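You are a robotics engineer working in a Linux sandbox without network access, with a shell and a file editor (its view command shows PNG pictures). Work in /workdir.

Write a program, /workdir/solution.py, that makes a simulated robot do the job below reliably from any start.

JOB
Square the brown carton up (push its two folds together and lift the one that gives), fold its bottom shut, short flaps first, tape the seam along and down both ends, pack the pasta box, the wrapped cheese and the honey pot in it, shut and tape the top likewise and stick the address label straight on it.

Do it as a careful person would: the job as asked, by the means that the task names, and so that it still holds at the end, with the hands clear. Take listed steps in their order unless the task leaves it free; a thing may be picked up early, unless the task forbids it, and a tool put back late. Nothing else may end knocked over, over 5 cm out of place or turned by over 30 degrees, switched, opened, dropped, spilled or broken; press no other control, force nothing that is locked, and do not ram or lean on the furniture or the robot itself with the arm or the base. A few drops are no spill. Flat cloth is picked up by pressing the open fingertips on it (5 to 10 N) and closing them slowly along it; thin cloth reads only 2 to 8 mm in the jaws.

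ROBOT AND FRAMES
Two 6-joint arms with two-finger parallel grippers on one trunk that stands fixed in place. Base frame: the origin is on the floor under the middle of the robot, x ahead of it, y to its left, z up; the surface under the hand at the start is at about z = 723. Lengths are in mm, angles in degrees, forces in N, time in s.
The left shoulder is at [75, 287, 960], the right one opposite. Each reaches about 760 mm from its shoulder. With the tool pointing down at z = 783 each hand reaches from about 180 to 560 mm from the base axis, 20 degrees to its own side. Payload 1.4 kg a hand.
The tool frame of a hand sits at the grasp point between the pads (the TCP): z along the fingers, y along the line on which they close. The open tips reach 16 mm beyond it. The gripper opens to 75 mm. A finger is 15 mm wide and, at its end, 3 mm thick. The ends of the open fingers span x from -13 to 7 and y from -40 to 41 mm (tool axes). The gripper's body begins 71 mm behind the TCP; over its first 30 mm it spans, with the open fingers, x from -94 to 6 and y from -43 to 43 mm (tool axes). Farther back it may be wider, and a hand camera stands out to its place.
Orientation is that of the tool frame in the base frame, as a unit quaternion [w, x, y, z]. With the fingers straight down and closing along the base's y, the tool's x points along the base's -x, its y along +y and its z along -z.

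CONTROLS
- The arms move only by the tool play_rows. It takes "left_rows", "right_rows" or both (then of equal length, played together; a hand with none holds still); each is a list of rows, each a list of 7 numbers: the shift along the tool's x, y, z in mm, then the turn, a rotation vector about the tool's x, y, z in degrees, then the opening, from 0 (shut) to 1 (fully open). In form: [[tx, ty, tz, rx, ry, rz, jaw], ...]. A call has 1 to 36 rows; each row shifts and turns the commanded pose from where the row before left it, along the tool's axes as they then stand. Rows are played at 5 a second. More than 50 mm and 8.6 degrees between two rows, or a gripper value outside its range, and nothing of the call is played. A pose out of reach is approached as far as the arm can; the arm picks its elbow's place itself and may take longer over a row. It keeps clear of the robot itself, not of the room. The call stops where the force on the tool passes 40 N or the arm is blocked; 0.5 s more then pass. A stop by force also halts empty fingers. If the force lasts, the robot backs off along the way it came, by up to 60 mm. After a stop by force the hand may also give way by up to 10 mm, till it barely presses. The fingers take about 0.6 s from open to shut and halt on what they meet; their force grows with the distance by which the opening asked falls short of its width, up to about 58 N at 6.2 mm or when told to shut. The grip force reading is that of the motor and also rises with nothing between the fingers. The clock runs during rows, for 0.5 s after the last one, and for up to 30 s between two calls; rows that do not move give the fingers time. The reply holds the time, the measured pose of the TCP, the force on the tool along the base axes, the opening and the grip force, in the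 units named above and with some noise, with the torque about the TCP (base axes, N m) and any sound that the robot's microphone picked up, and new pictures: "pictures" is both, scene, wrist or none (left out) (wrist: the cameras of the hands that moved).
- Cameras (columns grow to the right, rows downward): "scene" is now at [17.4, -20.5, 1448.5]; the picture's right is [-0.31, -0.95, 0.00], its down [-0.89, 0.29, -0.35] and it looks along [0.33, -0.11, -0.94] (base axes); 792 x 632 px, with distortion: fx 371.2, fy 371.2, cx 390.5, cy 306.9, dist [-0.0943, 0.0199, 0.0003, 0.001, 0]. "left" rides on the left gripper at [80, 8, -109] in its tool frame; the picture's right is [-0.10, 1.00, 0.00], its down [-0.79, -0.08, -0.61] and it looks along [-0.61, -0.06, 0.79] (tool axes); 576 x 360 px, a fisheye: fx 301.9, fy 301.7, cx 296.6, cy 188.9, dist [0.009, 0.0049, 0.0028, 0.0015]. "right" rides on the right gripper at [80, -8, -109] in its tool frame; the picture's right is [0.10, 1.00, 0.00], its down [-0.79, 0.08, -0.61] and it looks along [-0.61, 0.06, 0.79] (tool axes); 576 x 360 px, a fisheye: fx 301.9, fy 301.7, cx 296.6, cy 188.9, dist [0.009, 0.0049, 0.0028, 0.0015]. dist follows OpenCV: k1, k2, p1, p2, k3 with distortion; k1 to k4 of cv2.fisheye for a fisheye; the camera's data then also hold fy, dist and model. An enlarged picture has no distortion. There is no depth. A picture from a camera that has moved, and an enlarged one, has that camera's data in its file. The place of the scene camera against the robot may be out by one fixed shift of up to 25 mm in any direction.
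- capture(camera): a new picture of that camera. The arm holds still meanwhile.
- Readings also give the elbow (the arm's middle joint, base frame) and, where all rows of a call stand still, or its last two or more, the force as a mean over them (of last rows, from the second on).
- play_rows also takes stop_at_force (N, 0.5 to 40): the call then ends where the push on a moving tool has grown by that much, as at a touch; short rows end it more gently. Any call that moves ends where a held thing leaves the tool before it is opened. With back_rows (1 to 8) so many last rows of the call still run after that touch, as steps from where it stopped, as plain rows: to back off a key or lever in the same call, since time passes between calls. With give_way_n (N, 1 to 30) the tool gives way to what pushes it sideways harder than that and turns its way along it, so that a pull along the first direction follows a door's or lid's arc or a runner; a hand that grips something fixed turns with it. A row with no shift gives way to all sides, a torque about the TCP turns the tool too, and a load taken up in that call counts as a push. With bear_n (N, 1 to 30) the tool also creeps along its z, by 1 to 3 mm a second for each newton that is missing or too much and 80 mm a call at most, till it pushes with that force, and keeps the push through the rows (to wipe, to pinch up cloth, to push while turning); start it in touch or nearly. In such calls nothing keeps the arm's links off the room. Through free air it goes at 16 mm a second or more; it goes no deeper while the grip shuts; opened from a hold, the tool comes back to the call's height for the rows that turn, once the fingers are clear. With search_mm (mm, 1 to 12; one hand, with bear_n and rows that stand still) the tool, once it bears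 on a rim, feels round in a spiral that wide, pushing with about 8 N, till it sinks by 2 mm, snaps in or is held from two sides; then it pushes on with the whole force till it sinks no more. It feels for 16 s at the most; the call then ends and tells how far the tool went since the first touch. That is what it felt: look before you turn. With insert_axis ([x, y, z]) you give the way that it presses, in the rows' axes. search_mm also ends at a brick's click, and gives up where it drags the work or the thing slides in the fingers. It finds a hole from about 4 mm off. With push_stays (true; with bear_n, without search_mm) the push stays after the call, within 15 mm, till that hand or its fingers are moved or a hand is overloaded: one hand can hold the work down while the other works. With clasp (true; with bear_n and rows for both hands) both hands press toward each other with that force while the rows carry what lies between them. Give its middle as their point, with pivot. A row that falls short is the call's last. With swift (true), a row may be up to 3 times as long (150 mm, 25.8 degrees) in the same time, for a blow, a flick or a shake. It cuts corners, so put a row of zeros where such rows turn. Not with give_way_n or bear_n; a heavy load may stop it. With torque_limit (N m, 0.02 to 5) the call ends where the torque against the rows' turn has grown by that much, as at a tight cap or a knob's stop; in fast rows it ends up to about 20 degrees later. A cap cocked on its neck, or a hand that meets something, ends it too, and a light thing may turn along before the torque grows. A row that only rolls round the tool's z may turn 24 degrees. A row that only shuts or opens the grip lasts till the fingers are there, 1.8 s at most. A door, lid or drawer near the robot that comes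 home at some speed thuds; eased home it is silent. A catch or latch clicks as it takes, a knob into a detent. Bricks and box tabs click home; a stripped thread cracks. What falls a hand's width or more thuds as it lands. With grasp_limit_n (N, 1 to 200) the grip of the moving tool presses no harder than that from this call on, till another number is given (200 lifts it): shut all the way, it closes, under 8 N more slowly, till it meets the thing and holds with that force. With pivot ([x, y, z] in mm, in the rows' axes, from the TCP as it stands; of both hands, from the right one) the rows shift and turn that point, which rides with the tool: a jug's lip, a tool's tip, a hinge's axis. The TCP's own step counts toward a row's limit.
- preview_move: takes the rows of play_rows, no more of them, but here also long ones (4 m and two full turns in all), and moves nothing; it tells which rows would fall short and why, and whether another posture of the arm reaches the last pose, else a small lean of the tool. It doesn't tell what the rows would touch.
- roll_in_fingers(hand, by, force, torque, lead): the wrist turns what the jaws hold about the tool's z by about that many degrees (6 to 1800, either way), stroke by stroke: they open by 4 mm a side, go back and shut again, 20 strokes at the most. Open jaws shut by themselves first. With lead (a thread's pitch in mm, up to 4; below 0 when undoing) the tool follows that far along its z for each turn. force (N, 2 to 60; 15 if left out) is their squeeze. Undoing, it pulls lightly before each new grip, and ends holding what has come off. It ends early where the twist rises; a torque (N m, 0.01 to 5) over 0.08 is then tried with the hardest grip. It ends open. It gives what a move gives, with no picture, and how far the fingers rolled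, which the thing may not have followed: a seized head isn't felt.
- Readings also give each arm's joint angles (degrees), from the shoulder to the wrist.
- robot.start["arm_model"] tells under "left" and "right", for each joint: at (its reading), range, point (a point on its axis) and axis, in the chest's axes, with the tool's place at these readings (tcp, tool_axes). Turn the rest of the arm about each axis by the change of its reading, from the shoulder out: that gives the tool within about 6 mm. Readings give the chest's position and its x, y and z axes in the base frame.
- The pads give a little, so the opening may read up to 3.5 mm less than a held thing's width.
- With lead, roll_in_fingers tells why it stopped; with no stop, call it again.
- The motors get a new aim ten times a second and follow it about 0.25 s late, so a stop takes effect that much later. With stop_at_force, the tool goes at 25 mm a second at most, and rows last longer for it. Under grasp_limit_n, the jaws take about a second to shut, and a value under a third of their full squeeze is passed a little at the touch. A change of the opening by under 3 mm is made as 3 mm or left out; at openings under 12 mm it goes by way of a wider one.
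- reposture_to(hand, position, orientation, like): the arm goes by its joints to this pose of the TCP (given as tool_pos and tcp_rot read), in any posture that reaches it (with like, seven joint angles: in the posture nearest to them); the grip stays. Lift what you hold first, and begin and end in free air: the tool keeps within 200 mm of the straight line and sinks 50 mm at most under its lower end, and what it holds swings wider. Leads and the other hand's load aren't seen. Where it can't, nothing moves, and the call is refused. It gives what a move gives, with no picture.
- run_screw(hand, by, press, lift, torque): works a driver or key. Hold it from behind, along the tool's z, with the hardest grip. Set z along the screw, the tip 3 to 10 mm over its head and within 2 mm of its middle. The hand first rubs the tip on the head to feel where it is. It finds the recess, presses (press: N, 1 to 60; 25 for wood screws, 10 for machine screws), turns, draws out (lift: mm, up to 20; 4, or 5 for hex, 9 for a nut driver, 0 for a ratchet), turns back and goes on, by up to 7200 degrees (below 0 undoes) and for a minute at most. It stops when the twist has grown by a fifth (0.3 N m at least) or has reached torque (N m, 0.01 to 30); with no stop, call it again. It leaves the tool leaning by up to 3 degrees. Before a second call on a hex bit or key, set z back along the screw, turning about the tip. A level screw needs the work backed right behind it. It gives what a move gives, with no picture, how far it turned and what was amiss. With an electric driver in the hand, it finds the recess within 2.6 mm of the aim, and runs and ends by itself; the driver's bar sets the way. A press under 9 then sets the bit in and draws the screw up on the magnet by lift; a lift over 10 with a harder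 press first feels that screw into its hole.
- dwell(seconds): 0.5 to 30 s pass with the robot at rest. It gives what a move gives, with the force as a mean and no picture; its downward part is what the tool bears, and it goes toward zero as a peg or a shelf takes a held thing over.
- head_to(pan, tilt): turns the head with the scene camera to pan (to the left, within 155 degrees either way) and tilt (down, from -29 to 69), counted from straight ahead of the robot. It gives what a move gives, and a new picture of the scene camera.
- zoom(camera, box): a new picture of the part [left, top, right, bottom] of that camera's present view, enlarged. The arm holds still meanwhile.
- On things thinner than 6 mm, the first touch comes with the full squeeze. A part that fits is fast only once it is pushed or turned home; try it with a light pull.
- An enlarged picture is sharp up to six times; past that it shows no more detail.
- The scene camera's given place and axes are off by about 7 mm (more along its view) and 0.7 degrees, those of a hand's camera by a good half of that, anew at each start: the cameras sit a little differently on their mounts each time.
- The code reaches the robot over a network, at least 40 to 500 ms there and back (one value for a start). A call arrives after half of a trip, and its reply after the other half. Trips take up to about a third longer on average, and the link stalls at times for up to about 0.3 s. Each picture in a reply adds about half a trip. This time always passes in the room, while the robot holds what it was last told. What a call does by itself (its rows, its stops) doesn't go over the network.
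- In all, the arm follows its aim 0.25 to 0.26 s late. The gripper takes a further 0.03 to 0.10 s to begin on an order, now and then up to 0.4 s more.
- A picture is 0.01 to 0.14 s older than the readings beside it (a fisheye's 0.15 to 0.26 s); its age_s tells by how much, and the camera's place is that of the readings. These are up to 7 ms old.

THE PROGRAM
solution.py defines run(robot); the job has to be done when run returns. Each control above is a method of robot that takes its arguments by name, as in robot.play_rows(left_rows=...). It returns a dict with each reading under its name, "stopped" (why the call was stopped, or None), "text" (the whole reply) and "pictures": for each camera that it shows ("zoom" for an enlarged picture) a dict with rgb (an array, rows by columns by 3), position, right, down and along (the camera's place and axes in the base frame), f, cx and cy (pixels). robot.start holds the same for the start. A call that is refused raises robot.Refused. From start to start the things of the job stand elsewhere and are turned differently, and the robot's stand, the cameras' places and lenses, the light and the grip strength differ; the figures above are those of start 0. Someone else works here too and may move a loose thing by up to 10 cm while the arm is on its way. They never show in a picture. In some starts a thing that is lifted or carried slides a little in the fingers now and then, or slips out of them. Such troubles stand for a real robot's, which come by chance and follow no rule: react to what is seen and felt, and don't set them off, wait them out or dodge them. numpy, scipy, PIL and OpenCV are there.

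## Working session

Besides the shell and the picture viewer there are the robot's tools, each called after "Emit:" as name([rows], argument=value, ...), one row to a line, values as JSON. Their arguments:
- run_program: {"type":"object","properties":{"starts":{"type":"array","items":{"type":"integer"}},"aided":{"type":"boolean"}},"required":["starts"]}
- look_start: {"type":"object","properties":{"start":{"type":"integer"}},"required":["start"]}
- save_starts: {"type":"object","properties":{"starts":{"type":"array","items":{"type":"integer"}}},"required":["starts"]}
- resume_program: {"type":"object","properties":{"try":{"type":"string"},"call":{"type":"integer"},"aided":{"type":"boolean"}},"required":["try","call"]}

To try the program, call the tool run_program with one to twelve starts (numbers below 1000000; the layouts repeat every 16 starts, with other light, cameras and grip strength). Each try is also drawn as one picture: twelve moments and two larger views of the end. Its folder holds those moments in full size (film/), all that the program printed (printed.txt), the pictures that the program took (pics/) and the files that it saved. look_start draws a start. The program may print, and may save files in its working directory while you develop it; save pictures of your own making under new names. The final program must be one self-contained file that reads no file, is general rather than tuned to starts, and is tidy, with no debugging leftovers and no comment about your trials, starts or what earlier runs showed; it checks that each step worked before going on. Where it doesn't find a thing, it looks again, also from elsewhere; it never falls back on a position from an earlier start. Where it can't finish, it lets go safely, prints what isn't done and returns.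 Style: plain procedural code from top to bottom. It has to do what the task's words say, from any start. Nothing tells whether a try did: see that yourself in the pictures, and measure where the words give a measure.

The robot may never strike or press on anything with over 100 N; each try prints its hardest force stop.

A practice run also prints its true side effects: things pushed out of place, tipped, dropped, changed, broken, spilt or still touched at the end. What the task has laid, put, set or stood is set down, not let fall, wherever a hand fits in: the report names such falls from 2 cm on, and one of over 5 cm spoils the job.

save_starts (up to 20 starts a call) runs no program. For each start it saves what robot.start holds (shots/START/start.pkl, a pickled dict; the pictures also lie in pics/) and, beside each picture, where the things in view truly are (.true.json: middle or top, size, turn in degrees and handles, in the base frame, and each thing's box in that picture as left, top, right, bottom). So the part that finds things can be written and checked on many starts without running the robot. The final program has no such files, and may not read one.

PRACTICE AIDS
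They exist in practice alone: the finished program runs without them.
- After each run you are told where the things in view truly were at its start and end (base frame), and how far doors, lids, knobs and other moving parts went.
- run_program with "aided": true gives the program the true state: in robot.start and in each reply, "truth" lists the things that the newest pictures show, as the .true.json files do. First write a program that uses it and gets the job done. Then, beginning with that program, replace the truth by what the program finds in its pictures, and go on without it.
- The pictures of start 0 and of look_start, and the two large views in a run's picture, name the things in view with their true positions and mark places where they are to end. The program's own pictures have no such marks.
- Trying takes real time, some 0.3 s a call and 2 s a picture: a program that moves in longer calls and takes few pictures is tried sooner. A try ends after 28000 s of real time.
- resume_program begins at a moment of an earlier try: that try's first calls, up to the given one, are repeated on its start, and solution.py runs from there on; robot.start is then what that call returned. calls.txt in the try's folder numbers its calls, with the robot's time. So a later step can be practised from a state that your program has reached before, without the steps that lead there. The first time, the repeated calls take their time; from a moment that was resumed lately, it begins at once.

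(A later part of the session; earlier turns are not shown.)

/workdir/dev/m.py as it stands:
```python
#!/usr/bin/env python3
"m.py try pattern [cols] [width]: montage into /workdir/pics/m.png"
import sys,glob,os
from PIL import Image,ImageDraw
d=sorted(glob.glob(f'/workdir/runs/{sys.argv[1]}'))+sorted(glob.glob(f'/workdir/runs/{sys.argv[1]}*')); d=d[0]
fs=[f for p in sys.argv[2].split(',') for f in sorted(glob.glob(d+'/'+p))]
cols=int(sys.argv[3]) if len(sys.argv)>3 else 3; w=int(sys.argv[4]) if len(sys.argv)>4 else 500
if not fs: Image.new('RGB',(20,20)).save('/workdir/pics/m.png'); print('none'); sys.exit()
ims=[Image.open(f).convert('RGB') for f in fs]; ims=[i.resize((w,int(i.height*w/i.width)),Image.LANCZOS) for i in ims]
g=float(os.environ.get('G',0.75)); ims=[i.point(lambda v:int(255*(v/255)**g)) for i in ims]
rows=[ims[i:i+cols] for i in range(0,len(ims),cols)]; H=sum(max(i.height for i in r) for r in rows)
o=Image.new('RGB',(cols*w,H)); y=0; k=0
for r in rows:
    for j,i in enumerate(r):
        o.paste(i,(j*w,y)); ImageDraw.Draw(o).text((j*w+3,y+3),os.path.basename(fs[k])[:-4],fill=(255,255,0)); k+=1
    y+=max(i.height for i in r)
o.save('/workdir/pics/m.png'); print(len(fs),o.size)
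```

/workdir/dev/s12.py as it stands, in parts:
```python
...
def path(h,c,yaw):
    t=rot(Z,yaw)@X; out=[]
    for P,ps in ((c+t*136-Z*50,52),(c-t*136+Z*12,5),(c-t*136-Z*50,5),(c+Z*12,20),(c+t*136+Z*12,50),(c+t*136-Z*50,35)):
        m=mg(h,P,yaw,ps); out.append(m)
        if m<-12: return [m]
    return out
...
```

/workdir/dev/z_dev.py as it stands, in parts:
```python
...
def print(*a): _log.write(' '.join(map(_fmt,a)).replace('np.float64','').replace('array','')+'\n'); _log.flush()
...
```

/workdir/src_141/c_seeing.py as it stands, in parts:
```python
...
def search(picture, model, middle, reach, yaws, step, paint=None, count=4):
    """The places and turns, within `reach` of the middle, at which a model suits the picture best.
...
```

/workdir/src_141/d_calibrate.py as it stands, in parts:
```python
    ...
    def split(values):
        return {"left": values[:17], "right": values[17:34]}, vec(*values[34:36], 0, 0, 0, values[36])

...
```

View /workdir/runs/141_start228/film.png

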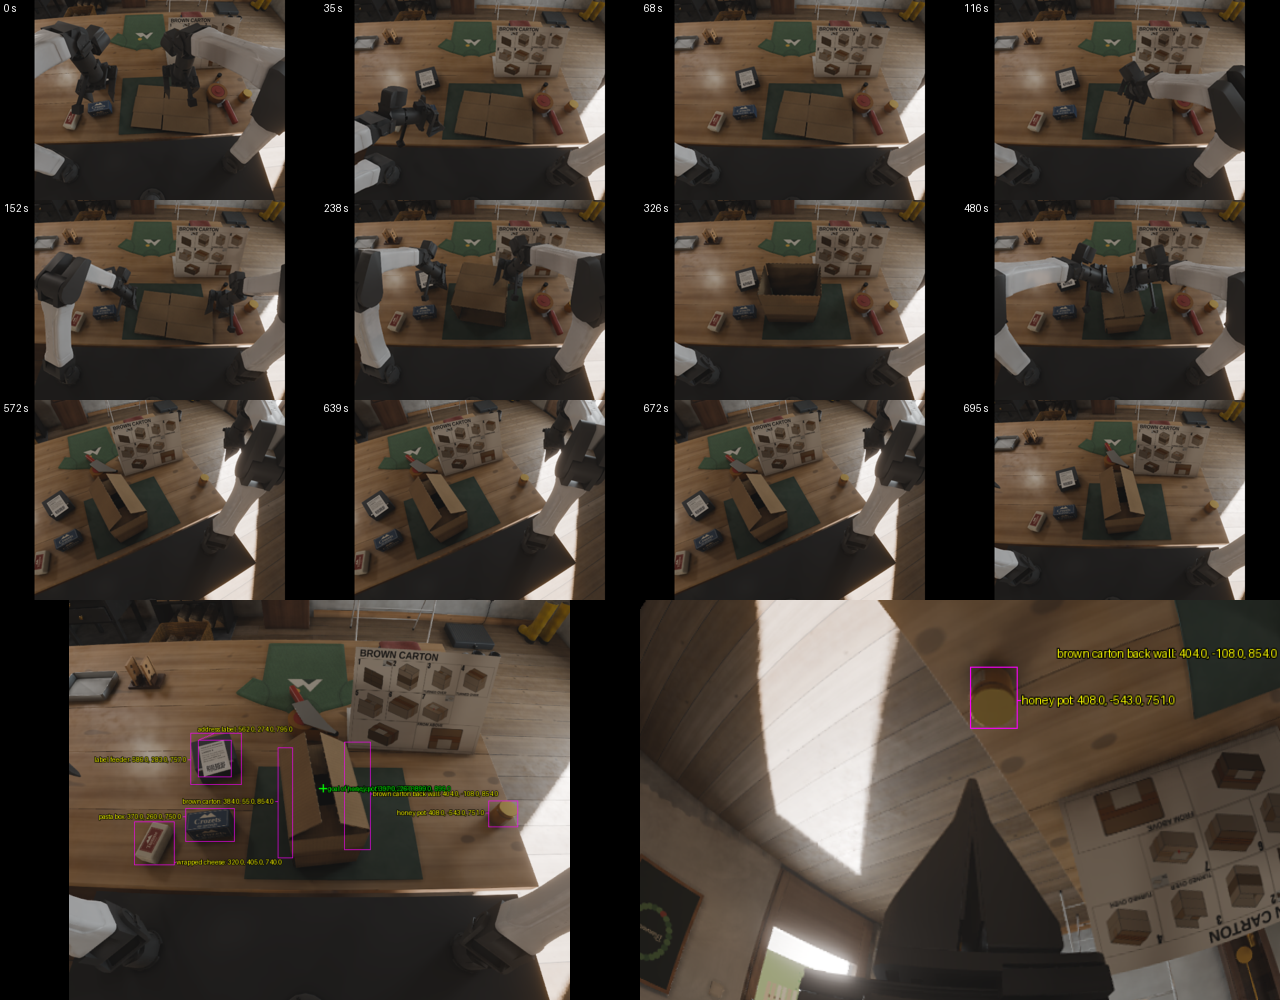

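View /workdir/pics/m.png

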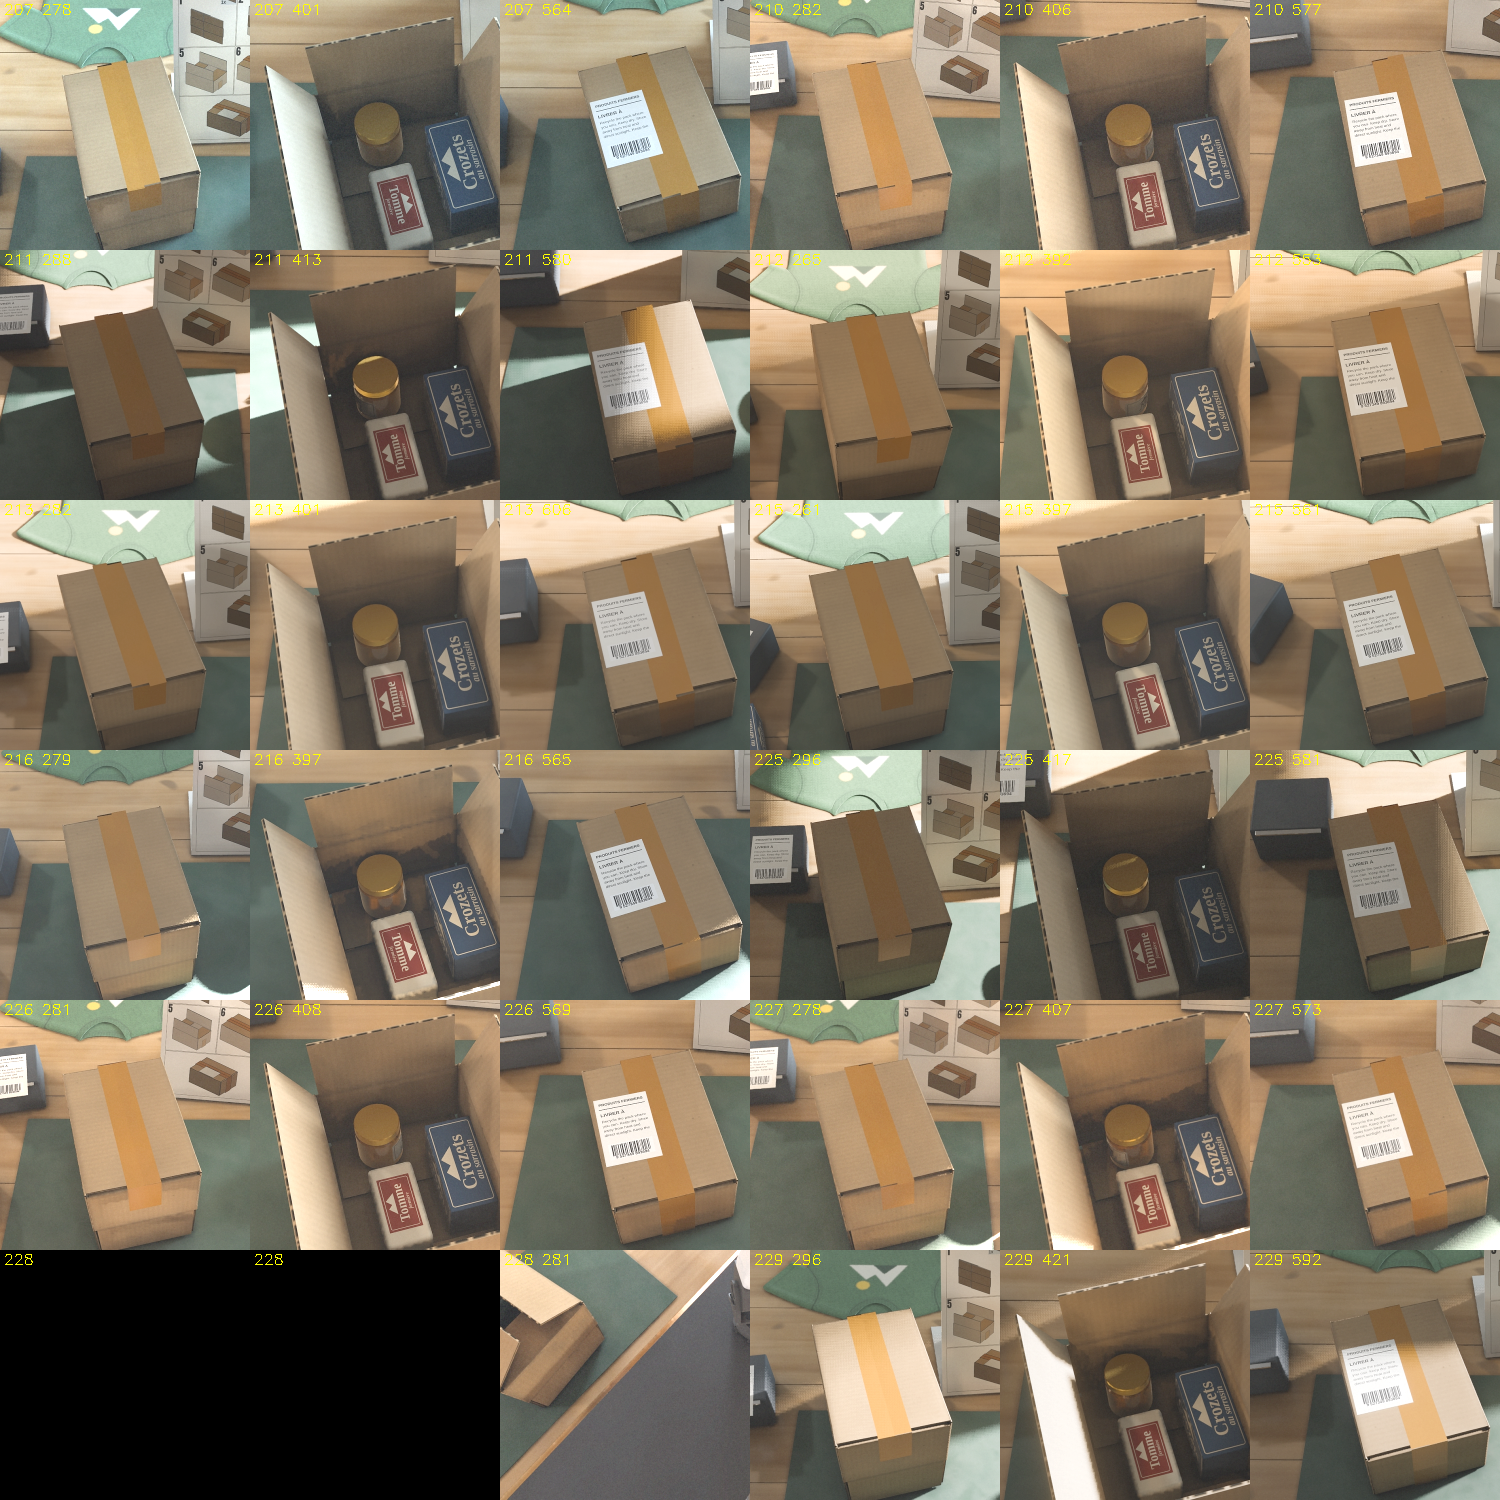

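```bash
cd /workdir; grep -v '#D' src/j_tape.py
```

```text
# ---------------------------------------------------------------- taping

GUN_BALLS = np.array([(x, 0, 29, 19) for x in (-48, -16, 16, 48)] + [(80, -5, 29, 25), (200, -18, 29, 32), (226, -26, 29, 28)]
                     + [(*ROLL + 30 * vec(cos(a), sin(a), 0), 31) for a in range(0, 360, 60)], float)
NEAR_END, WALL_REACH, PLATE_SLANT = -(LENGTH + BOARD) / 2, (LENGTH + BOARD) / 2 + ROLLER_RADIUS, 8
HUB = np.array([(ROLL[0], y, 57) for y in (4, 8, 12, 16)])


def hold_gun(place, axes):
    """Notes the pose that the tape gun has in the right hand."""
    ARM["right"]["load"] = {"name": "tape gun", "weight": 4.5, "middle": place + axes @ vec(95, 12, 29),
                            "balls": carried(GUN_BALLS, place, axes), "pose": (place, axes), "least gap": 12}


def hub_tilt(least, most):
    """The gun's tilt about the line of the jaws, and how clearly it is seen.

    The hand's camera sees the rim of the roll's hub between the fingers: there red gives way to yellow, and soon after to a dark flank.
    """
    picture, (place, axes), (origin, own) = hand_picture("right"), pose_of("right"), WORLD["grasp"]["pose"]
    tilts = np.arange(least - 5, most + 7.5, 0.25)
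    points = np.array([place + (origin + HUB @ own.T) @ (axes @ turn(Y * tilt)).T for tilt in tilts])
    red, light = (np.convolve(mean_seen(pixel_values(picture, (picture["light"] @ colour)[None], 0, points), 0), np.hanning(9) / 4, "same")
                  for colour in (vec(1, -2, 1), np.ones(3) / 3))
    rim = (np.roll(red, 6) - np.roll(red, -6) + 0.3 * np.minimum(np.roll(light, 6) - np.roll(light, -16), 0.6))[20:-30]
    return tilts[20 + rim.argmax()], rim.max()


def check_gun():
    """Allows for how the gun has slid in the fingers: it turns nose down at first, and then sinks toward their tips.

    Once the handle has partly left the pads, the jaws close a little more.
    """
    if has_lost_load("right"):
        raise Slip("the tape gun has slipped out of the fingers")
    grasp = WORLD["grasp"]
    narrower = read_gap("right") < grasp["gap"] - 0.25
    tilt, clear = hub_tilt(grasp["tilt"] - 4, grasp["tilt"] + (36 if narrower else 12))
    slide = np.interp(tilt - grasp["tilt"], (-5, 0, 8, 36), (-6, 0, 10, 36)) if clear > 0.18 else 0
    origin, own = (turn(Y * min(slide, 10)) @ part for part in grasp["pose"])
    hold_gun(origin - own[:, 2] * 89 * sin(max(slide - 10, 0)), own)
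    if slide > 10 or narrower and (clear <= 0.18 or abs(slide) > 3):
        raise Trouble("the tape gun has slid too far in the fingers")


def handle_way(gun):
    """The grasp at the front of the handle; close to the robot the hand stands more upright."""
    return choose([way(gun["place"] + gun["axes"] @ vec(along, 0, 26), pointing("right", pitch, yaw=gun["yaw"]), 55, TCP)
                   for along, pitch in ((40, 30), (42, 26), (44, 22), (45, 18))], lambda grasp: ease("right", [grasp]), 0.5)[0]


def take_gun():
    for _ in range(4):
        gun = find_thing("tape gun")
        travel("right", shifted(handle_way(gun), 65 * Z), rest=1.2)
        gun = confirmed("right", "tape gun")
        if not gun:
            continue
        grasp = handle_way(gun)
        move({"right": [shifted(grasp, 40 * Z), grasp]}, mm=12, rest=0.6)
        settle("right", within=1.5)
        move({"right": [aim("right", jaw=0)]}, grasp_limit_n=200, rest=0.8)
        if abs(read_gap("right") - 22) < 5:
            place, axes = pose_of("right")
            hold_gun(axes.T @ (gun["place"] - place), axes.T @ gun["axes"])
            found = WORLD["things"].pop("tape gun")
            if norm(found["place"] - WORLD["homes"].setdefault("tape gun", found)["place"]) > 28 and "tape gun" not in WORLD["fallen"]:
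                WORLD["homes"]["tape gun"] = found
            WORLD["grasp"] = {"pose": ARM["right"]["load"]["pose"], "gap": read_gap("right")}
            WORLD["grasp"]["tilt"] = hub_tilt(0, 17)[0]
            move({"right": [aim("right", 10 * Z), above(aim("right"), 130)]}, mm=10, rest=1.2)
            return check_gun()
        move({"right": [aim("right", jaw=60)]}, rest=0.6)
        move({"right": [aim("right", 90 * Z)]})
    raise Trouble("the tape gun is not caught")


def on_top(carton, along, aside=0, up=0):
    return carton["middle"] + carton["axes"] @ vec(along, aside, HEIGHT / 2 + BOARD / 2 + up)


def roller_way(carton, along, up, lean, ahead=0, down=0):
    """The gun with its roller in the plane of the seam, leaning from upright, and pressing ahead and down."""
    seam, across, _ = carton["axes"].T
    gun = np.column_stack([seam * sin(lean) - Z * cos(lean), seam * cos(lean) + Z * sin(lean), -across])
    origin, own = ARM["right"]["load"]["pose"]
    return way(on_top(carton, along, WORLD["steer"], up), gun @ own.T, 0, origin + own @ ROLLER, seam * ahead - Z * down)


def least_lean(carton, along, up, ahead=0, down=0):
    """How nearly upright the arm can hold the gun there."""
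    return choose(range(18, 49, 2), lambda lean: ease("right", [roller_way(carton, along, up, lean, ahead, down)]), 1)[0]


def roller_at(carton):
    """Where the roller is: along the seam, beside it and above the top."""
    return (where("right", aim("right")["at"]) - on_top(carton, 0)) @ carton["axes"]


def roll_to(carton, along, lean, **others):
    """Rolls the gun along the top, and steers against what it has strayed from the seam."""
    move({"right": [roller_way(carton, along, ROLLER_RADIUS, lean, 0, 8)], **others}, mm=5, deg=3)
    WORLD["steer"] = np.clip(WORLD["steer"] - 0.6 * roller_at(carton)[1], -20, 20)


def heard(sound):
    return sum(sound in one for one in LINK["heard"])


def hold_flaps(carton):
    """Presses both long flaps down with the open left fingers, near the carton's near end."""
    def ways(along, pitch):
        return [way(on_top(carton, along, 0, up), pointing("left", pitch, roll, 0, yaw_of(carton)), jaw, vec(7, 0, 16), -newtons * Z)
                for up, roll, jaw, newtons in ((75, 16, JAW_SPAN, 0), (22, 3, JAW_SPAN, 6), (6, 0, 44, 8), (0, 0, 44, 18))]

    path = ways(*choose([(along, pitch) for along in (-95, -80, -65) for pitch in (30, 22, 38)], lambda c: ease("left", ways(*c)), 4)[0])
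    travel("left", path[0])
    settle("left", within=2)
    move({"left": path[1:]}, mm=7, rest=0.4)


def start_tape(carton):
    """Presses the tape's end low on the far wall, with the gun as upright as the arm reaches, and rolls up to the edge."""
    def upright(out, up, newtons=0):
        return roller_way(carton, WALL_REACH + out, up, least_lean(carton, WALL_REACH + out, up, -newtons), -newtons)

    WORLD["steer"], hold = 0, aim("left")
    travel("right", roller_way(carton, 70, 75, 40), rest=0)
    move({"right": [upright(14, 30)]}, mm=14, deg=4, rest=0.6)
    for newtons, WORLD["steer"] in ((11, 0), (14, 0), (13, 8), (13, -8)):
        check_gun()
        before = heard("rip")
        deepest = min(42, ROLLER_RADIUS / np.tan(np.radians(least_lean(carton, WALL_REACH, -30, -newtons) - PLATE_SLANT)))
        move({"right": [upright(14, 0), upright(12, -deepest)]}, mm=8, deg=3, rest=0.6)
        settle("right", within=2)
        braced = {**hold, "push": hold["push"] + 0.7 * newtons * carton["axes"][:, 0]}
        for up, part in zip(np.linspace(-deepest, -4, 5), (1, 1, 1, 0.85, 0.7)):
            move({"left": [braced], "right": [upright(0, up, part * newtons)]}, mm=4, deg=3, rest=0.2)
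            if roller_at(carton)[2] > -8:
                break
        if heard("rip") > before:
            return
        move({"left": [hold] * 2, "right": [upright(10, -4), upright(14, 30)]}, mm=6)
    raise Trouble("the tape does not take on the carton's end")


def climb_edge(carton):
    """Rolls up over the far edge and bears down beyond it; a roller that is still behind the edge goes over it higher."""
    lean, hold = least_lean(carton, WALL_REACH, 12), aim("left")
    for along, up in ((108, 14), (105, 20), (102, 26), (100, 32)):
        move({"left": [hold] * 2, "right": [roller_way(carton, WALL_REACH - 4, up - 4, lean, -5), roller_way(carton, along, up, lean)]},
             mm=4, deg=3, rest=0.4)
        if roller_at(carton)[0] < 113:
            move({"left": [{**hold, "push": hold["push"] * Z}], "right": [roller_way(carton, 100, ROLLER_RADIUS, lean, 0, 8)]}, mm=4)
            roll_to(carton, 78, least_lean(carton, 78, ROLLER_RADIUS, 0, 8))
            if roller_at(carton)[0] < 110:
                return
    raise Trouble("the roller does not get over the carton's edge")


def push_under_roller(carton):
    """The left fingertips push the carton ahead under the roller, to where the gun can get down its near end.

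    If that end catches on the mat's edge, they lift it a little.
    """
    seam, across, _ = carton["axes"].T
    depth = min(75, on_top(carton, 0)[2] - MAT_Z - 55)
    start = way(on_top(carton, -LENGTH / 2 - BOARD / 2, 0, -depth), pointing("left", 30, 0, -90, yaw_of(carton)), 0)
    travel("left", shifted(start, -16 * seam))
    roll_to(carton, 30, least_lean(carton, 30, ROLLER_RADIUS, 0, 8))
    settle("left", within=2)
    move({"left": [start, shifted(start, 20 * seam, push=7 * seam)]}, mm=5, rest=0.4)
    if seam @ lag("left") < -12:
        move({"left": [aim("left", 18 * Z)]}, mm=4, rest=0.4)
    ahead = choose([moved(carton, carton["middle"] + seam * (x - carton["middle"][0]) / seam[0], np.eye(3)) for x in (515, 525)],
                   lambda there: ease("right", [roller_way(there, -WALL_REACH, -56, 57, 12)]), 0)[0]
    pushing = aim("left", ahead["middle"] - carton["middle"] - 20 * seam, push=8 * seam + Z)
    roll_to(ahead, 0, least_lean(ahead, 0, ROLLER_RADIUS, 0, 8), left=[pushing])
    WORLD["carton"] = moved(carton, ahead["middle"] + seam * (seam @ lag("left")), np.eye(3))
    move({"left": [aim("left", -20 * seam, push=0 * Z), aim("left", 60 * Z + 130 * across - 40 * seam, push=0 * Z)]}, mm=15)
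    park("left")
    return track_carton(WORLD["carton"])


def hold_top(carton):
    """Holds the carton down with the left fingers, behind the roller and in line with its push."""
    def pressing(along, pitch, spin):
        return way(on_top(carton, along, 6), pointing("left", pitch, 35, spin, yaw_of(carton)), 0, TIP, -12 * Z)

    room = room_for("left", 0)
    choice = choose([(along, pitch, spin) for along in (10, 25, 40) for pitch in (25, 15, 35) for spin in (-45, -70)],
                    lambda c: room(joints_at("left", shifted(pressing(*c), 35 * Z))), 25)[0]
    hold = pressing(*choice)
    travel("left", shifted(hold, 40 * Z, push=0 * Z))
    settle("left", within=2)
    move({"left": [shifted(hold, 3 * Z, push=0 * Z), hold]}, mm=6)


def roll_on(carton, along, goal, step):
    """Rolls on, step by step, till the roller has truly come to the goal; gives where it was sent for that."""
    while roller_at(carton)[0] > goal and along > goal - 30:
        along -= step
        roll_to(carton, along, 55)
    return along


def end_tape(carton, along):
    """Rolls off the near edge and down the wall, and tilts the gun till it cuts."""
    for along in np.arange(roll_on(carton, along, -105, 6) - 7, -165, -5):
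        move({"right": [roller_way(carton, along, ROLLER_RADIUS, 55, 0, 4)]}, mm=3, rest=0.2)
        if roller_at(carton)[2] < -6:
            break
    move({"right": [roller_way(carton, -WALL_REACH - 4, -18, 57)]}, mm=4)
    cuts, hold = heard("snap"), aim("left")
    braced = {**hold, "push": hold["push"] - 9 * carton["axes"][:, 0]}
    for up, lean in ((-20, 57), (-32, 57), (-44, 57), (-56, 57), (-58, 44), (-58, 38), (-58, 32), (-58, 26)):
        move({"left": [braced], "right": [roller_way(carton, -WALL_REACH, up, lean, 12 if lean > 50 else 10)]}, mm=4, deg=2, rest=0.4)
        if heard("snap") > cuts:
            break
    move({"left": [hold] * 2, "right": [roller_way(carton, -WALL_REACH - 16, up, 42) for up in (-50, 0)]}, mm=10, deg=4)
    move({"right": [roller_way(carton, -WALL_REACH - 10, 45, 40)]}, mm=15)
    move({"left": [aim("left", 45 * Z, push=0 * Z)]}, mm=12)


def finish_strip(carton, start):
    """Rolls on from a place on the seam to low on the near end."""
    for along in np.arange(-60, start - 10, 35)[::-1]:
        roll_to(carton, along, np.interp(along, (-60, -25), (52, 44)))
    along, WORLD["laid"] = roll_on(carton, -60, -85, 14), -70
    hold_top(carton)
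    check_gun()
    end_tape(track_carton(carton), along)
    WORLD["laid"] = -LENGTH / 2


def lay_strip():
    """Lays one strip from low on the far end over the seam to low on the near end."""
    WORLD["laid"] = np.inf
    hold_flaps(look_at_carton(flaps=(2, 2, 8, 8)))
    carton = track_carton({**WORLD["carton"], "upper": SHUT})
    start_tape(carton)
    climb_edge(carton)
    roll_to(carton, 55, least_lean(carton, 55, ROLLER_RADIUS, 0, 8))
    WORLD["laid"] = 45
    move({"left": [aim("left", 16 * Z, push=0 * Z), aim("left", 22 * Z - 45 * carton["axes"][:, 0], push=0 * Z)]}, mm=12)
    finish_strip(push_under_roller(carton), 0)


def patch_strip(start):
    """Lays a second strip from a place on the seam on."""
    carton, WORLD["steer"] = look_at_carton(flaps=0), 0
    too_near = carton["middle"][0] < 490
    start = max(start, 70) if too_near else start
    travel("right", roller_way(carton, start, 60, 46))
    check_gun()
    move({"right": [roller_way(carton, start, ROLLER_RADIUS + 10, 46)]}, mm=10, rest=0.4)
    settle("right", within=2)
    move({"right": [roller_way(carton, start, ROLLER_RADIUS, 46, 0, 13)]}, mm=4, rest=0.6)
    if too_near:
        roll_to(carton, 45, 36)
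        carton, start = push_under_roller(carton), 0
    finish_strip(carton, start)


def first_bare_spot(carton):
    """How far along the seam the tape is first missing, on the top or down the near end; nothing if it is whole.

    The tape is redder than the card or, where it mirrors the mat, lighter.
    """
    picture = scene_picture(on_top(carton, 0, 0, -20), 190)

    def contrast(along, up):
        rows = [[np.array([on_top(carton, along, s * aside, up) for aside in row]) for row in ((7, 12, 17), (35, 45, 55))] for s in (-1, 1)]
        return max(min(colour_contrast(picture, vec(*colour), *row) for row in rows) for colour in ((1, 0, -1), (1, 0, 0)))

    spots = [(along, 0) for along in range(110, -111, -10)] + [(NEAR_END, -depth) for depth in range(10, 36, 5)]
    return next((along for along, up in spots if contrast(along, up) < 0.04), None)


def tape_seam():
    """Tapes the folded flaps down, and mends the strip till it is whole. The job can go on without the piece down the near end."""
    mended = []
    for _ in range(5):
        bare = first_bare_spot(WORLD["carton"]) if is_shut(WORLD["carton"]) else LENGTH
        if bare is None and "tape gun" not in WORLD["fallen"]:
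            return
        if [bare] * 2 == mended[-2:] == [NEAR_END] * 2:
            return WORLD["undone"].append("taping down the near end of its " + ("top" if WORLD["placed"] else "bottom"))
        take_gun()
        if bare is not None and bare > 70:
            lay_strip()
        elif bare is not None:
            patch_strip(max(bare + 40, -40))
        park("left")
        put_back("right")
        look_at_top()
        mended.append(bare)
    raise Trouble("the tape has not taken all along")
```

```bash
cd /workdir; sed -n 150,190p runs/141_start228/calls.txt | tr '\n' ';'; ls runs/141_start228/pics/*.png | xargs -n1 basename | awk -F_ '$1>=180 && $1<=225' | tr '\n' ' '; grep -c . runs/141_start228/printed.txt; for r in runs/1{33,34,39,40,41}_*; do grep -H -E 'lost its hold|slipped|slid too|Not done' $r/printed.txt 2>/dev/null; done | cut -c1-150
```

```text
150 449.8 s play_rows;151 450.0 s zoom;152 452.5 s play_rows;153 454.0 s play_rows;154 455.8 s play_rows;155 457.5 s play_rows;156 459.5 s play_rows;157 461.1 s play_rows;158 480.0 s dwell;159 482.9 s play_rows;160 487.6 s play_rows;161 491.8 s play_rows;162 492.0 s zoom;163 496.1 s zoom;164 497.6 s zoom;165 502.1 s play_rows;166 502.4 s capture;167 505.4 s play_rows;168 506.9 s play_rows;169 509.3 s play_rows;170 509.5 s capture;171 514.4 s play_rows;172 514.7 s capture;173 518.8 s play_rows;174 519.0 s zoom;175 528.8 s play_rows;176 530.4 s play_rows;177 535.0 s play_rows;178 535.3 s zoom;179 541.5 s play_rows;180 543.8 s dwell;181 545.6 s play_rows;182 547.4 s play_rows;183 550.2 s play_rows;184 552.3 s play_rows;185 553.2 s reposture_to;186 555.4 s play_rows;187 560.6 s play_rows;188 560.8 s zoom;189 565.4 s zoom;190 569.6 s zoom;180_zoom.png 183_zoom.png 196_zoom.png 197_zoom.png 198_zoom.png 200_right.png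 205_right.png 207_right.png 209_zoom.png 214_zoom.png 224_zoom.png 225_zoom.png 6
runs/134_start181/printed.txt:Trouble while packing it: the left hand has lost its hold.
runs/134_start205/printed.txt:Not done: packing it, folding its top shut, taping its top, sticking the label on.
runs/139_start195/printed.txt:Trouble while packing it: the left hand has lost its hold.
runs/140_start207/printed.txt:Trouble while packing it: the right hand has lost its hold.
runs/140_start207/printed.txt:Not done: standing the honey pot upright in it.
runs/140_start218/printed.txt:Trouble while taping its top: the right hand has lost its hold.
runs/140_start219/printed.txt:Trouble while taping its top: the right hand has lost its hold.
runs/141_start228/printed.txt:Trouble while taping its bottom: the right hand has lost its hold.
runs/141_start228/printed.txt:Not done: taping its bottom, turning it over, packing it, folding its top shut, taping its top, sticking the label on.
```

```bash
cd /workdir; python3 dev/m.py 141_start228 'pics/205_right.png,pics/207_right.png,pics/209_zoom.png,pics/214_zoom.png,pics/224_zoom.png,pics/225_zoom.png' 3 520
```

```text
6 (1560, 828)
```

View /workdir/pics/m.png

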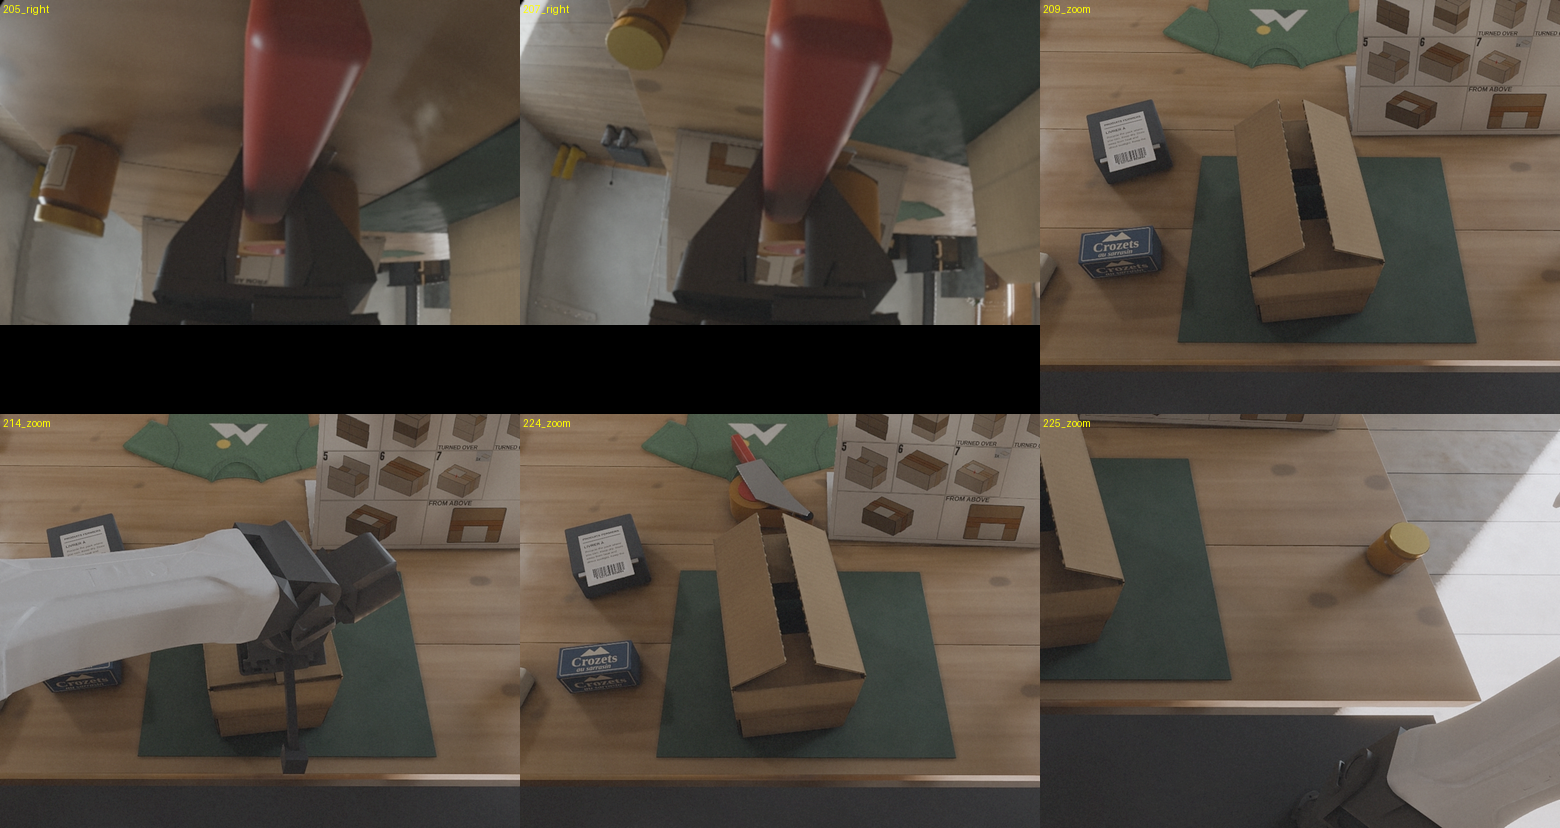

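```bash
cd /workdir; for s in 218 219; do echo $s; grep -n -B7 -A1 'dwell' runs/140_start$s/calls.txt | tail -40 | sed 's/^[0-9]*[-:]//' | tr '\n' ';'; echo; done; grep -l -E 'lost its hold|slipped|slid too' runs/1[0-4]*/log.txt runs/1[0-4]*/printed.txt | wc -l; grep -h -E 'RETRY' runs/1[12]*/log.txt | sed -E 's/RETRY ([a-z_]+) [0-9]+/\1/' | cut -c1-80 | sort | uniq -c | sort -rn | head -30
```

```text
218
-;339 1051.2 s play_rows;340 1053.3 s play_rows;341 1055.3 s play_rows;342 1057.2 s play_rows;343 1059.2 s play_rows;344 1061.2 s play_rows;345 1063.0 s play_rows;346 1086.0 s dwell;347 1090.4 s play_rows;-;352 1108.6 s zoom;353 1111.3 s play_rows;354 1113.2 s play_rows;355 1115.1 s play_rows;356 1117.1 s play_rows;357 1119.1 s play_rows;358 1120.9 s play_rows;359 1129.8 s dwell;360 1131.8 s play_rows;-;368 1149.0 s play_rows;369 1150.8 s play_rows;370 1152.9 s play_rows;371 1154.9 s play_rows;372 1156.9 s play_rows;373 1158.8 s play_rows;374 1160.6 s play_rows;375 1179.5 s dwell;376 1182.7 s play_rows;-;443 1358.9 s play_rows;444 1361.0 s play_rows;445 1364.0 s play_rows;446 1365.8 s play_rows;447 1368.0 s play_rows;448 1373.0 s play_rows;449 1379.3 s play_rows;450 1381.9 s dwell;451 1383.9 s play_rows;
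219
-;365 1004.3 s play_rows;366 1006.0 s play_rows;367 1007.6 s play_rows;368 1009.3 s play_rows;369 1011.0 s play_rows;370 1012.7 s play_rows;371 1014.1 s play_rows;372 1036.8 s dwell;373 1040.8 s play_rows;-;378 1056.9 s zoom;379 1059.2 s play_rows;380 1060.7 s play_rows;381 1062.4 s play_rows;382 1064.2 s play_rows;383 1065.8 s play_rows;384 1067.3 s play_rows;385 1076.0 s dwell;386 1077.6 s play_rows;-;393 1090.2 s zoom;394 1092.6 s play_rows;395 1094.3 s play_rows;396 1096.0 s play_rows;397 1097.7 s play_rows;398 1099.1 s play_rows;399 1100.6 s play_rows;400 1119.3 s dwell;401 1122.2 s play_rows;-;409 1142.8 s capture;410 1145.7 s play_rows;411 1147.1 s play_rows;412 1148.6 s play_rows;413 1150.7 s play_rows;414 1150.9 s capture;415 1154.2 s play_rows;416 1156.3 s dwell;417 1158.0 s play_rows;
42
      3 fold_top the near flap does not stay down
      2 pack the right hand has lost its hold
      1 turn_over the carton is no longer where it was found
      1 tape_seam the right hand has lost its hold
      1 stick_label a pose was out of reach
      1 square_up stopped in row 8 (left hand): the force on the tool passed its limit a
      1 square_up stopped in row 26 (right hand): the force on the tool passed its limit
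      1 probe a pose was out of reach
      1 pack the left hand has lost its hold
```

```bash
cd /workdir; python3 - <<'E'
import glob,re,os
rows=[]
for d in sorted(glob.glob('runs/[01]*_start*')):
    t=''
    for f in ('log.txt','printed.txt'):
        if os.path.exists(d+'/'+f): t+=open(d+'/'+f).read()
    ev=[l[:90] for l in t.split('\n') if re.search(r'(RETRY tape|Trouble while tap)',l)]
    ev=[e for e in ev if re.search('lost its hold|slipped|slid too|not to be seen|not caught',e)]
    if ev and 'DROP' not in t:
        end=[l[:60] for l in t.split('\n') if l.startswith(('END','FAILED','Not done','The carton is packed','CRASH'))]
        print(d[5:],len(ev),ev[0][:70],'|',ev[-1][-32:],'|',end)
E
ls -d runs/1[0-4]*_start* | wc -l; ls runs/*/mark_fold_bottom.pkl | tail -30 | tr '\n' ' '; ls dev
```

```text
102_start12 8 RETRY tape_seam 579 the right hand has lost its hold |  the tape gun is not to be seen. | ['FAILED tape_top 631']
102_start27 2 RETRY tape_seam 718 the right hand has lost its hold | he right hand has lost its hold. | ['FAILED tape_bottom 1453']
104_start32 6 RETRY tape_seam 475 the tape gun has slid too far in the fingers | he right hand has lost its hold. | ['END']
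104_start38 10 RETRY tape_seam 275 the right hand has lost its hold |  the tape gun is not to be seen. | ['FAILED tape_bottom 341']
104_start44 2 RETRY tape_seam 192 the tape gun has slid too far in the fingers | has slid too far in the fingers. | ['END']
111_start90 5 Trouble while taping its top: the tape gun has slid too far in the fin | has slid too far in the fingers. | ['Not done: taping its top, sticking the label on.']
117_start135 1 Trouble while taping its top: the right hand has lost its hold. | he right hand has lost its hold. | ['The carton is packed, taped and labelled.']
118_start145 1 Trouble while taping its top: the right hand has lost its hold. | he right hand has lost its hold. | ['The carton is packed, taped and labelled.']
121_start128 2 RETRY tape_seam 176 the right hand has lost its hold | he right hand has lost its hold. | []
123_start167 1 Trouble while taping its top: the right hand has lost its hold. | he right hand has lost its hold. | ['The carton is packed, taped and labelled.']
123_start173 1 Trouble while taping its top: the right hand has lost its hold. | he right hand has lost its hold. | ['Not done: taping its top, sticking the label on.']
140_start218 1 Trouble while taping its top: the right hand has lost its hold. | he right hand has lost its hold. | ['The carton is packed, taped and labelled.']
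140_start219 1 Trouble while taping its top: the right hand has lost its hold. | he right hand has lost its hold. | ['The carton is packed, taped and labelled.']
141_start228 5 Trouble while taping its bottom: the right hand has lost its hold. |  the tape gun is not to be seen. | ['Not done: taping its bottom, turning it over, packing it, fo']
263
runs/116_start122/mark_fold_bottom.pkl runs/116_start123/mark_fold_bottom.pkl runs/116_start125/mark_fold_bottom.pkl runs/116_start126/mark_fold_bottom.pkl runs/116_start127/mark_fold_bottom.pkl runs/121_start128/mark_fold_bottom.pkl runs/121_start144/mark_fold_bottom.pkl runs/121_start160/mark_fold_bottom.pkl runs/121_start32/mark_fold_bottom.pkl runs/122_start128/mark_fold_bottom.pkl runs/122_start13/mark_fold_bottom.pkl runs/122_start14/mark_fold_bottom.pkl runs/122_start144/mark_fold_bottom.pkl runs/122_start3/mark_fold_bottom.pkl runs/122_start32/mark_fold_bottom.pkl runs/122_start7/mark_fold_bottom.pkl runs/124_start173/mark_fold_bottom.pkl runs/124_start176/mark_fold_bottom.pkl runs/124_start192/mark_fold_bottom.pkl runs/136_start205/mark_fold_bottom.pkl runs/136_start224/mark_fold_bottom.pkl runs/138_start17/mark_fold_bottom.pkl runs/138_start18/mark_fold_bottom.pkl runs/138_start19/mark_fold_bottom.pkl runs/138_start20/mark_fold_bottom.pkl runs/138_start205/mark_fold_bottom.pkl runs/138_start21/mark_fold_bottom.pkl runs/138_start224/mark_fold_bottom.pkl runs/138_start23/mark_fold_bottom.pkl runs/138_start29/mark_fold_bottom.pkl b.py
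cal.pkl
cl.py
ed.py
ends.py
fitk.py
fold.py
gunlib.py
h1.pkl
h1.py
h2.py
hubs.pkl
k1.py
keep_dev.py
kin.py
lib.py
lint.py
m.py
mat.pkl
mk.py
mock.py
n1.py
n10.py
n11.py
n12.py
n120.py
n13.py
n130.py
n131.py
n132.py
n133.py
n14.py
n15.py
n16.py
n17.py
n18.py
n19.py
n2.py
n20.py
n21.py
n22.py
n3.py
n30.py
n31.py
n32.py
n33.py
n4.py
n40.py
n41.py
n42.py
n43.py
n44.py
n45.py
n46.py
n47.py
n48.py
n49.py
n5.py
n50.py
n51.py
n52.py
n53.py
n54.py
n55.py
n56.py
n57.py
n58.py
n6.py
n60.py
n61.py
n62.py
n7.py
n70.py
n71.py
n8.py
n80.py
n81.py
n82.py
n83.py
n84.py
n85.py
n9.py
n90.py
n91.py
n92.py
n93.py
n94.py
new.py
off.py
pk.py
pn.py
probe.py
prof.pkl
rp.py
s1.py
s10.py
s11.py
s12.py
s13.py
s14.py
s15.py
s16.py
s17.py
s18.py
s19.py
s2.py
s20.py
s21.py
s22.py
s23.py
s24.py
s25.py
s26.py
s3.py
s4.py
s5.py
s6.py
s7.py
s8.py
s9.py
scenes.pkl
seq.py
su.py
sum.py
t1.py
t10.py
t11.py
t12.py
t13.py
t14.py
t15.py
t16.py
t17.py
t18.py
t19.py
t2.py
t20.py
t21.py
t22.py
t23.py
t24.py
t25.py
t26.py
t27.py
t28.py
t28b.py
t29.py
t3.py
t30.py
t31.py
t32.py
t33.py
t34.py
t35.py
t36.py
t37.py
t38.py
t39.py
t4.py
t40.py
t41.py
t42.py
t43.py
t44.py
t45.py
t5.py
t6.py
t7.py
t8.py
t9.py
v1.py
v2.py
v3.py
v4.py
vis.py
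walls.pkl
x1.py
x10.py
x11.py
x12.py
x13.py
x2.py
x3.py
x4.py
x5.py
x6.py
x7.py
x8.py
x9.py
xd.py
xp.py
z_dev.py
```

```bash
cd /workdir; for r in 102_start12 104_start38; do grep -n -E 'RETRY|saw tape|  fail' runs/$r/log.txt | tail -14 | cut -c1-150; ls runs/$r/*fail.jpg; done; python3 - <<'E'
import glob,cv2,numpy as np
fs=[]
for r in ('102_start12','104_start38'):
    f=sorted(glob.glob(f'runs/{r}/*fail.jpg')); fs+=[f[0],f[-1],sorted(glob.glob(f'runs/{r}/film/*.png'))[-2]]
ims=[cv2.resize(cv2.imread(f),(520,440)) for f in fs]
cv2.imwrite('pics/m.png',np.vstack([np.hstack(ims[:3]),np.hstack(ims[3:])]))
E
```

```text
61:  saw tape gu 0 [ 399. -339.] -1 err [ 4. -0.] -1 0.62 0.70 76
197:  saw tape gu 1 [ 401. -340.] -1 err [ 0. -1.] -0 0.87 0.95 118
198:  saw tape gu 0 [ 403. -339.] -2 err [2. 0.] -1 0.60 0.68 78
214:RETRY tape_seam 579 the right hand has lost its hold
215:  fail #580 | [426.  27. 776.] yaw 14 wall 88 B 90 90 90 90 T 98 90 90 90
219:  saw tape gu 3 [ 544. -248.] 0 err [ -39. -523.] 38 0.17 0.28 118
220:RETRY tape_seam 597 the tape gun is not to be seen
221:  fail #598 | [426.  27. 776.] yaw 14 wall 88 B 90 90 90 90 T 98 88 53 53
225:  saw tape gu 3 [ 545. -248.] 0 err [ -38. -523.] 38 0.18 0.27 118
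226:RETRY tape_seam 612 the tape gun is not to be seen
227:  fail #613 | [426.  27. 776.] yaw 14 wall 88 B 90 90 90 90 T 98 88 53 53
231:  saw tape gu 3 [ 544. -248.] 0 err [ -39. -523.] 38 0.17 0.29 118
232:RETRY tape_seam 627 the tape gun is not to be seen
233:  fail #628 | [426.  27. 776.] yaw 14 wall 88 B 90 90 90 90 T 98 88 53 53
runs/102_start12/s581_fail.jpg
runs/102_start12/s599_fail.jpg
runs/102_start12/s614_fail.jpg
runs/102_start12/s629_fail.jpg
99:RETRY tape_seam 275 the right hand has lost its hold
100:  fail #276 | [511.  58. 854.] yaw 13 wall 90 B 98 100 91 91 T 3 0 2 1
104:  saw tape gu 3 [ 312. -186.] 5 err [ 4. -1.] -24 0.28 0.43 118
105:RETRY tape_seam 292 the tape gun is not to be seen
106:  fail #293 | [511.  58. 854.] yaw 13 wall 90 B 98 100 91 91 T 3 0 2 1
110:  saw tape gu 3 [ 308. -175.] -1 err [-0. 10.] -30 0.26 0.42 118
111:RETRY tape_seam 307 the tape gun is not to be seen
112:  fail #308 | [511.  58. 854.] yaw 13 wall 90 B 98 100 91 91 T 3 0 2 1
116:  saw tape gu 3 [ 309. -184.] 3 err [1. 1.] -26 0.25 0.37 118
117:RETRY tape_seam 322 the tape gun is not to be seen
118:  fail #323 | [511.  58. 854.] yaw 13 wall 90 B 98 100 91 91 T 3 0 2 1
122:  saw tape gu 3 [ 308. -162.] -5 err [-0. 23.] -34 0.29 0.47 118
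123:RETRY tape_seam 337 the tape gun is not to be seen
124:  fail #338 | [511.  58. 854.] yaw 13 wall 90 B 98 100 91 91 T 3 0 2 1
runs/104_start38/s277_fail.jpg
runs/104_start38/s294_fail.jpg
runs/104_start38/s309_fail.jpg
runs/104_start38/s324_fail.jpg
runs/104_start38/s339_fail.jpgTraceback (most recent call last):
  File "<stdin>", line 4, in <module>
IndexError: list index out of range
```

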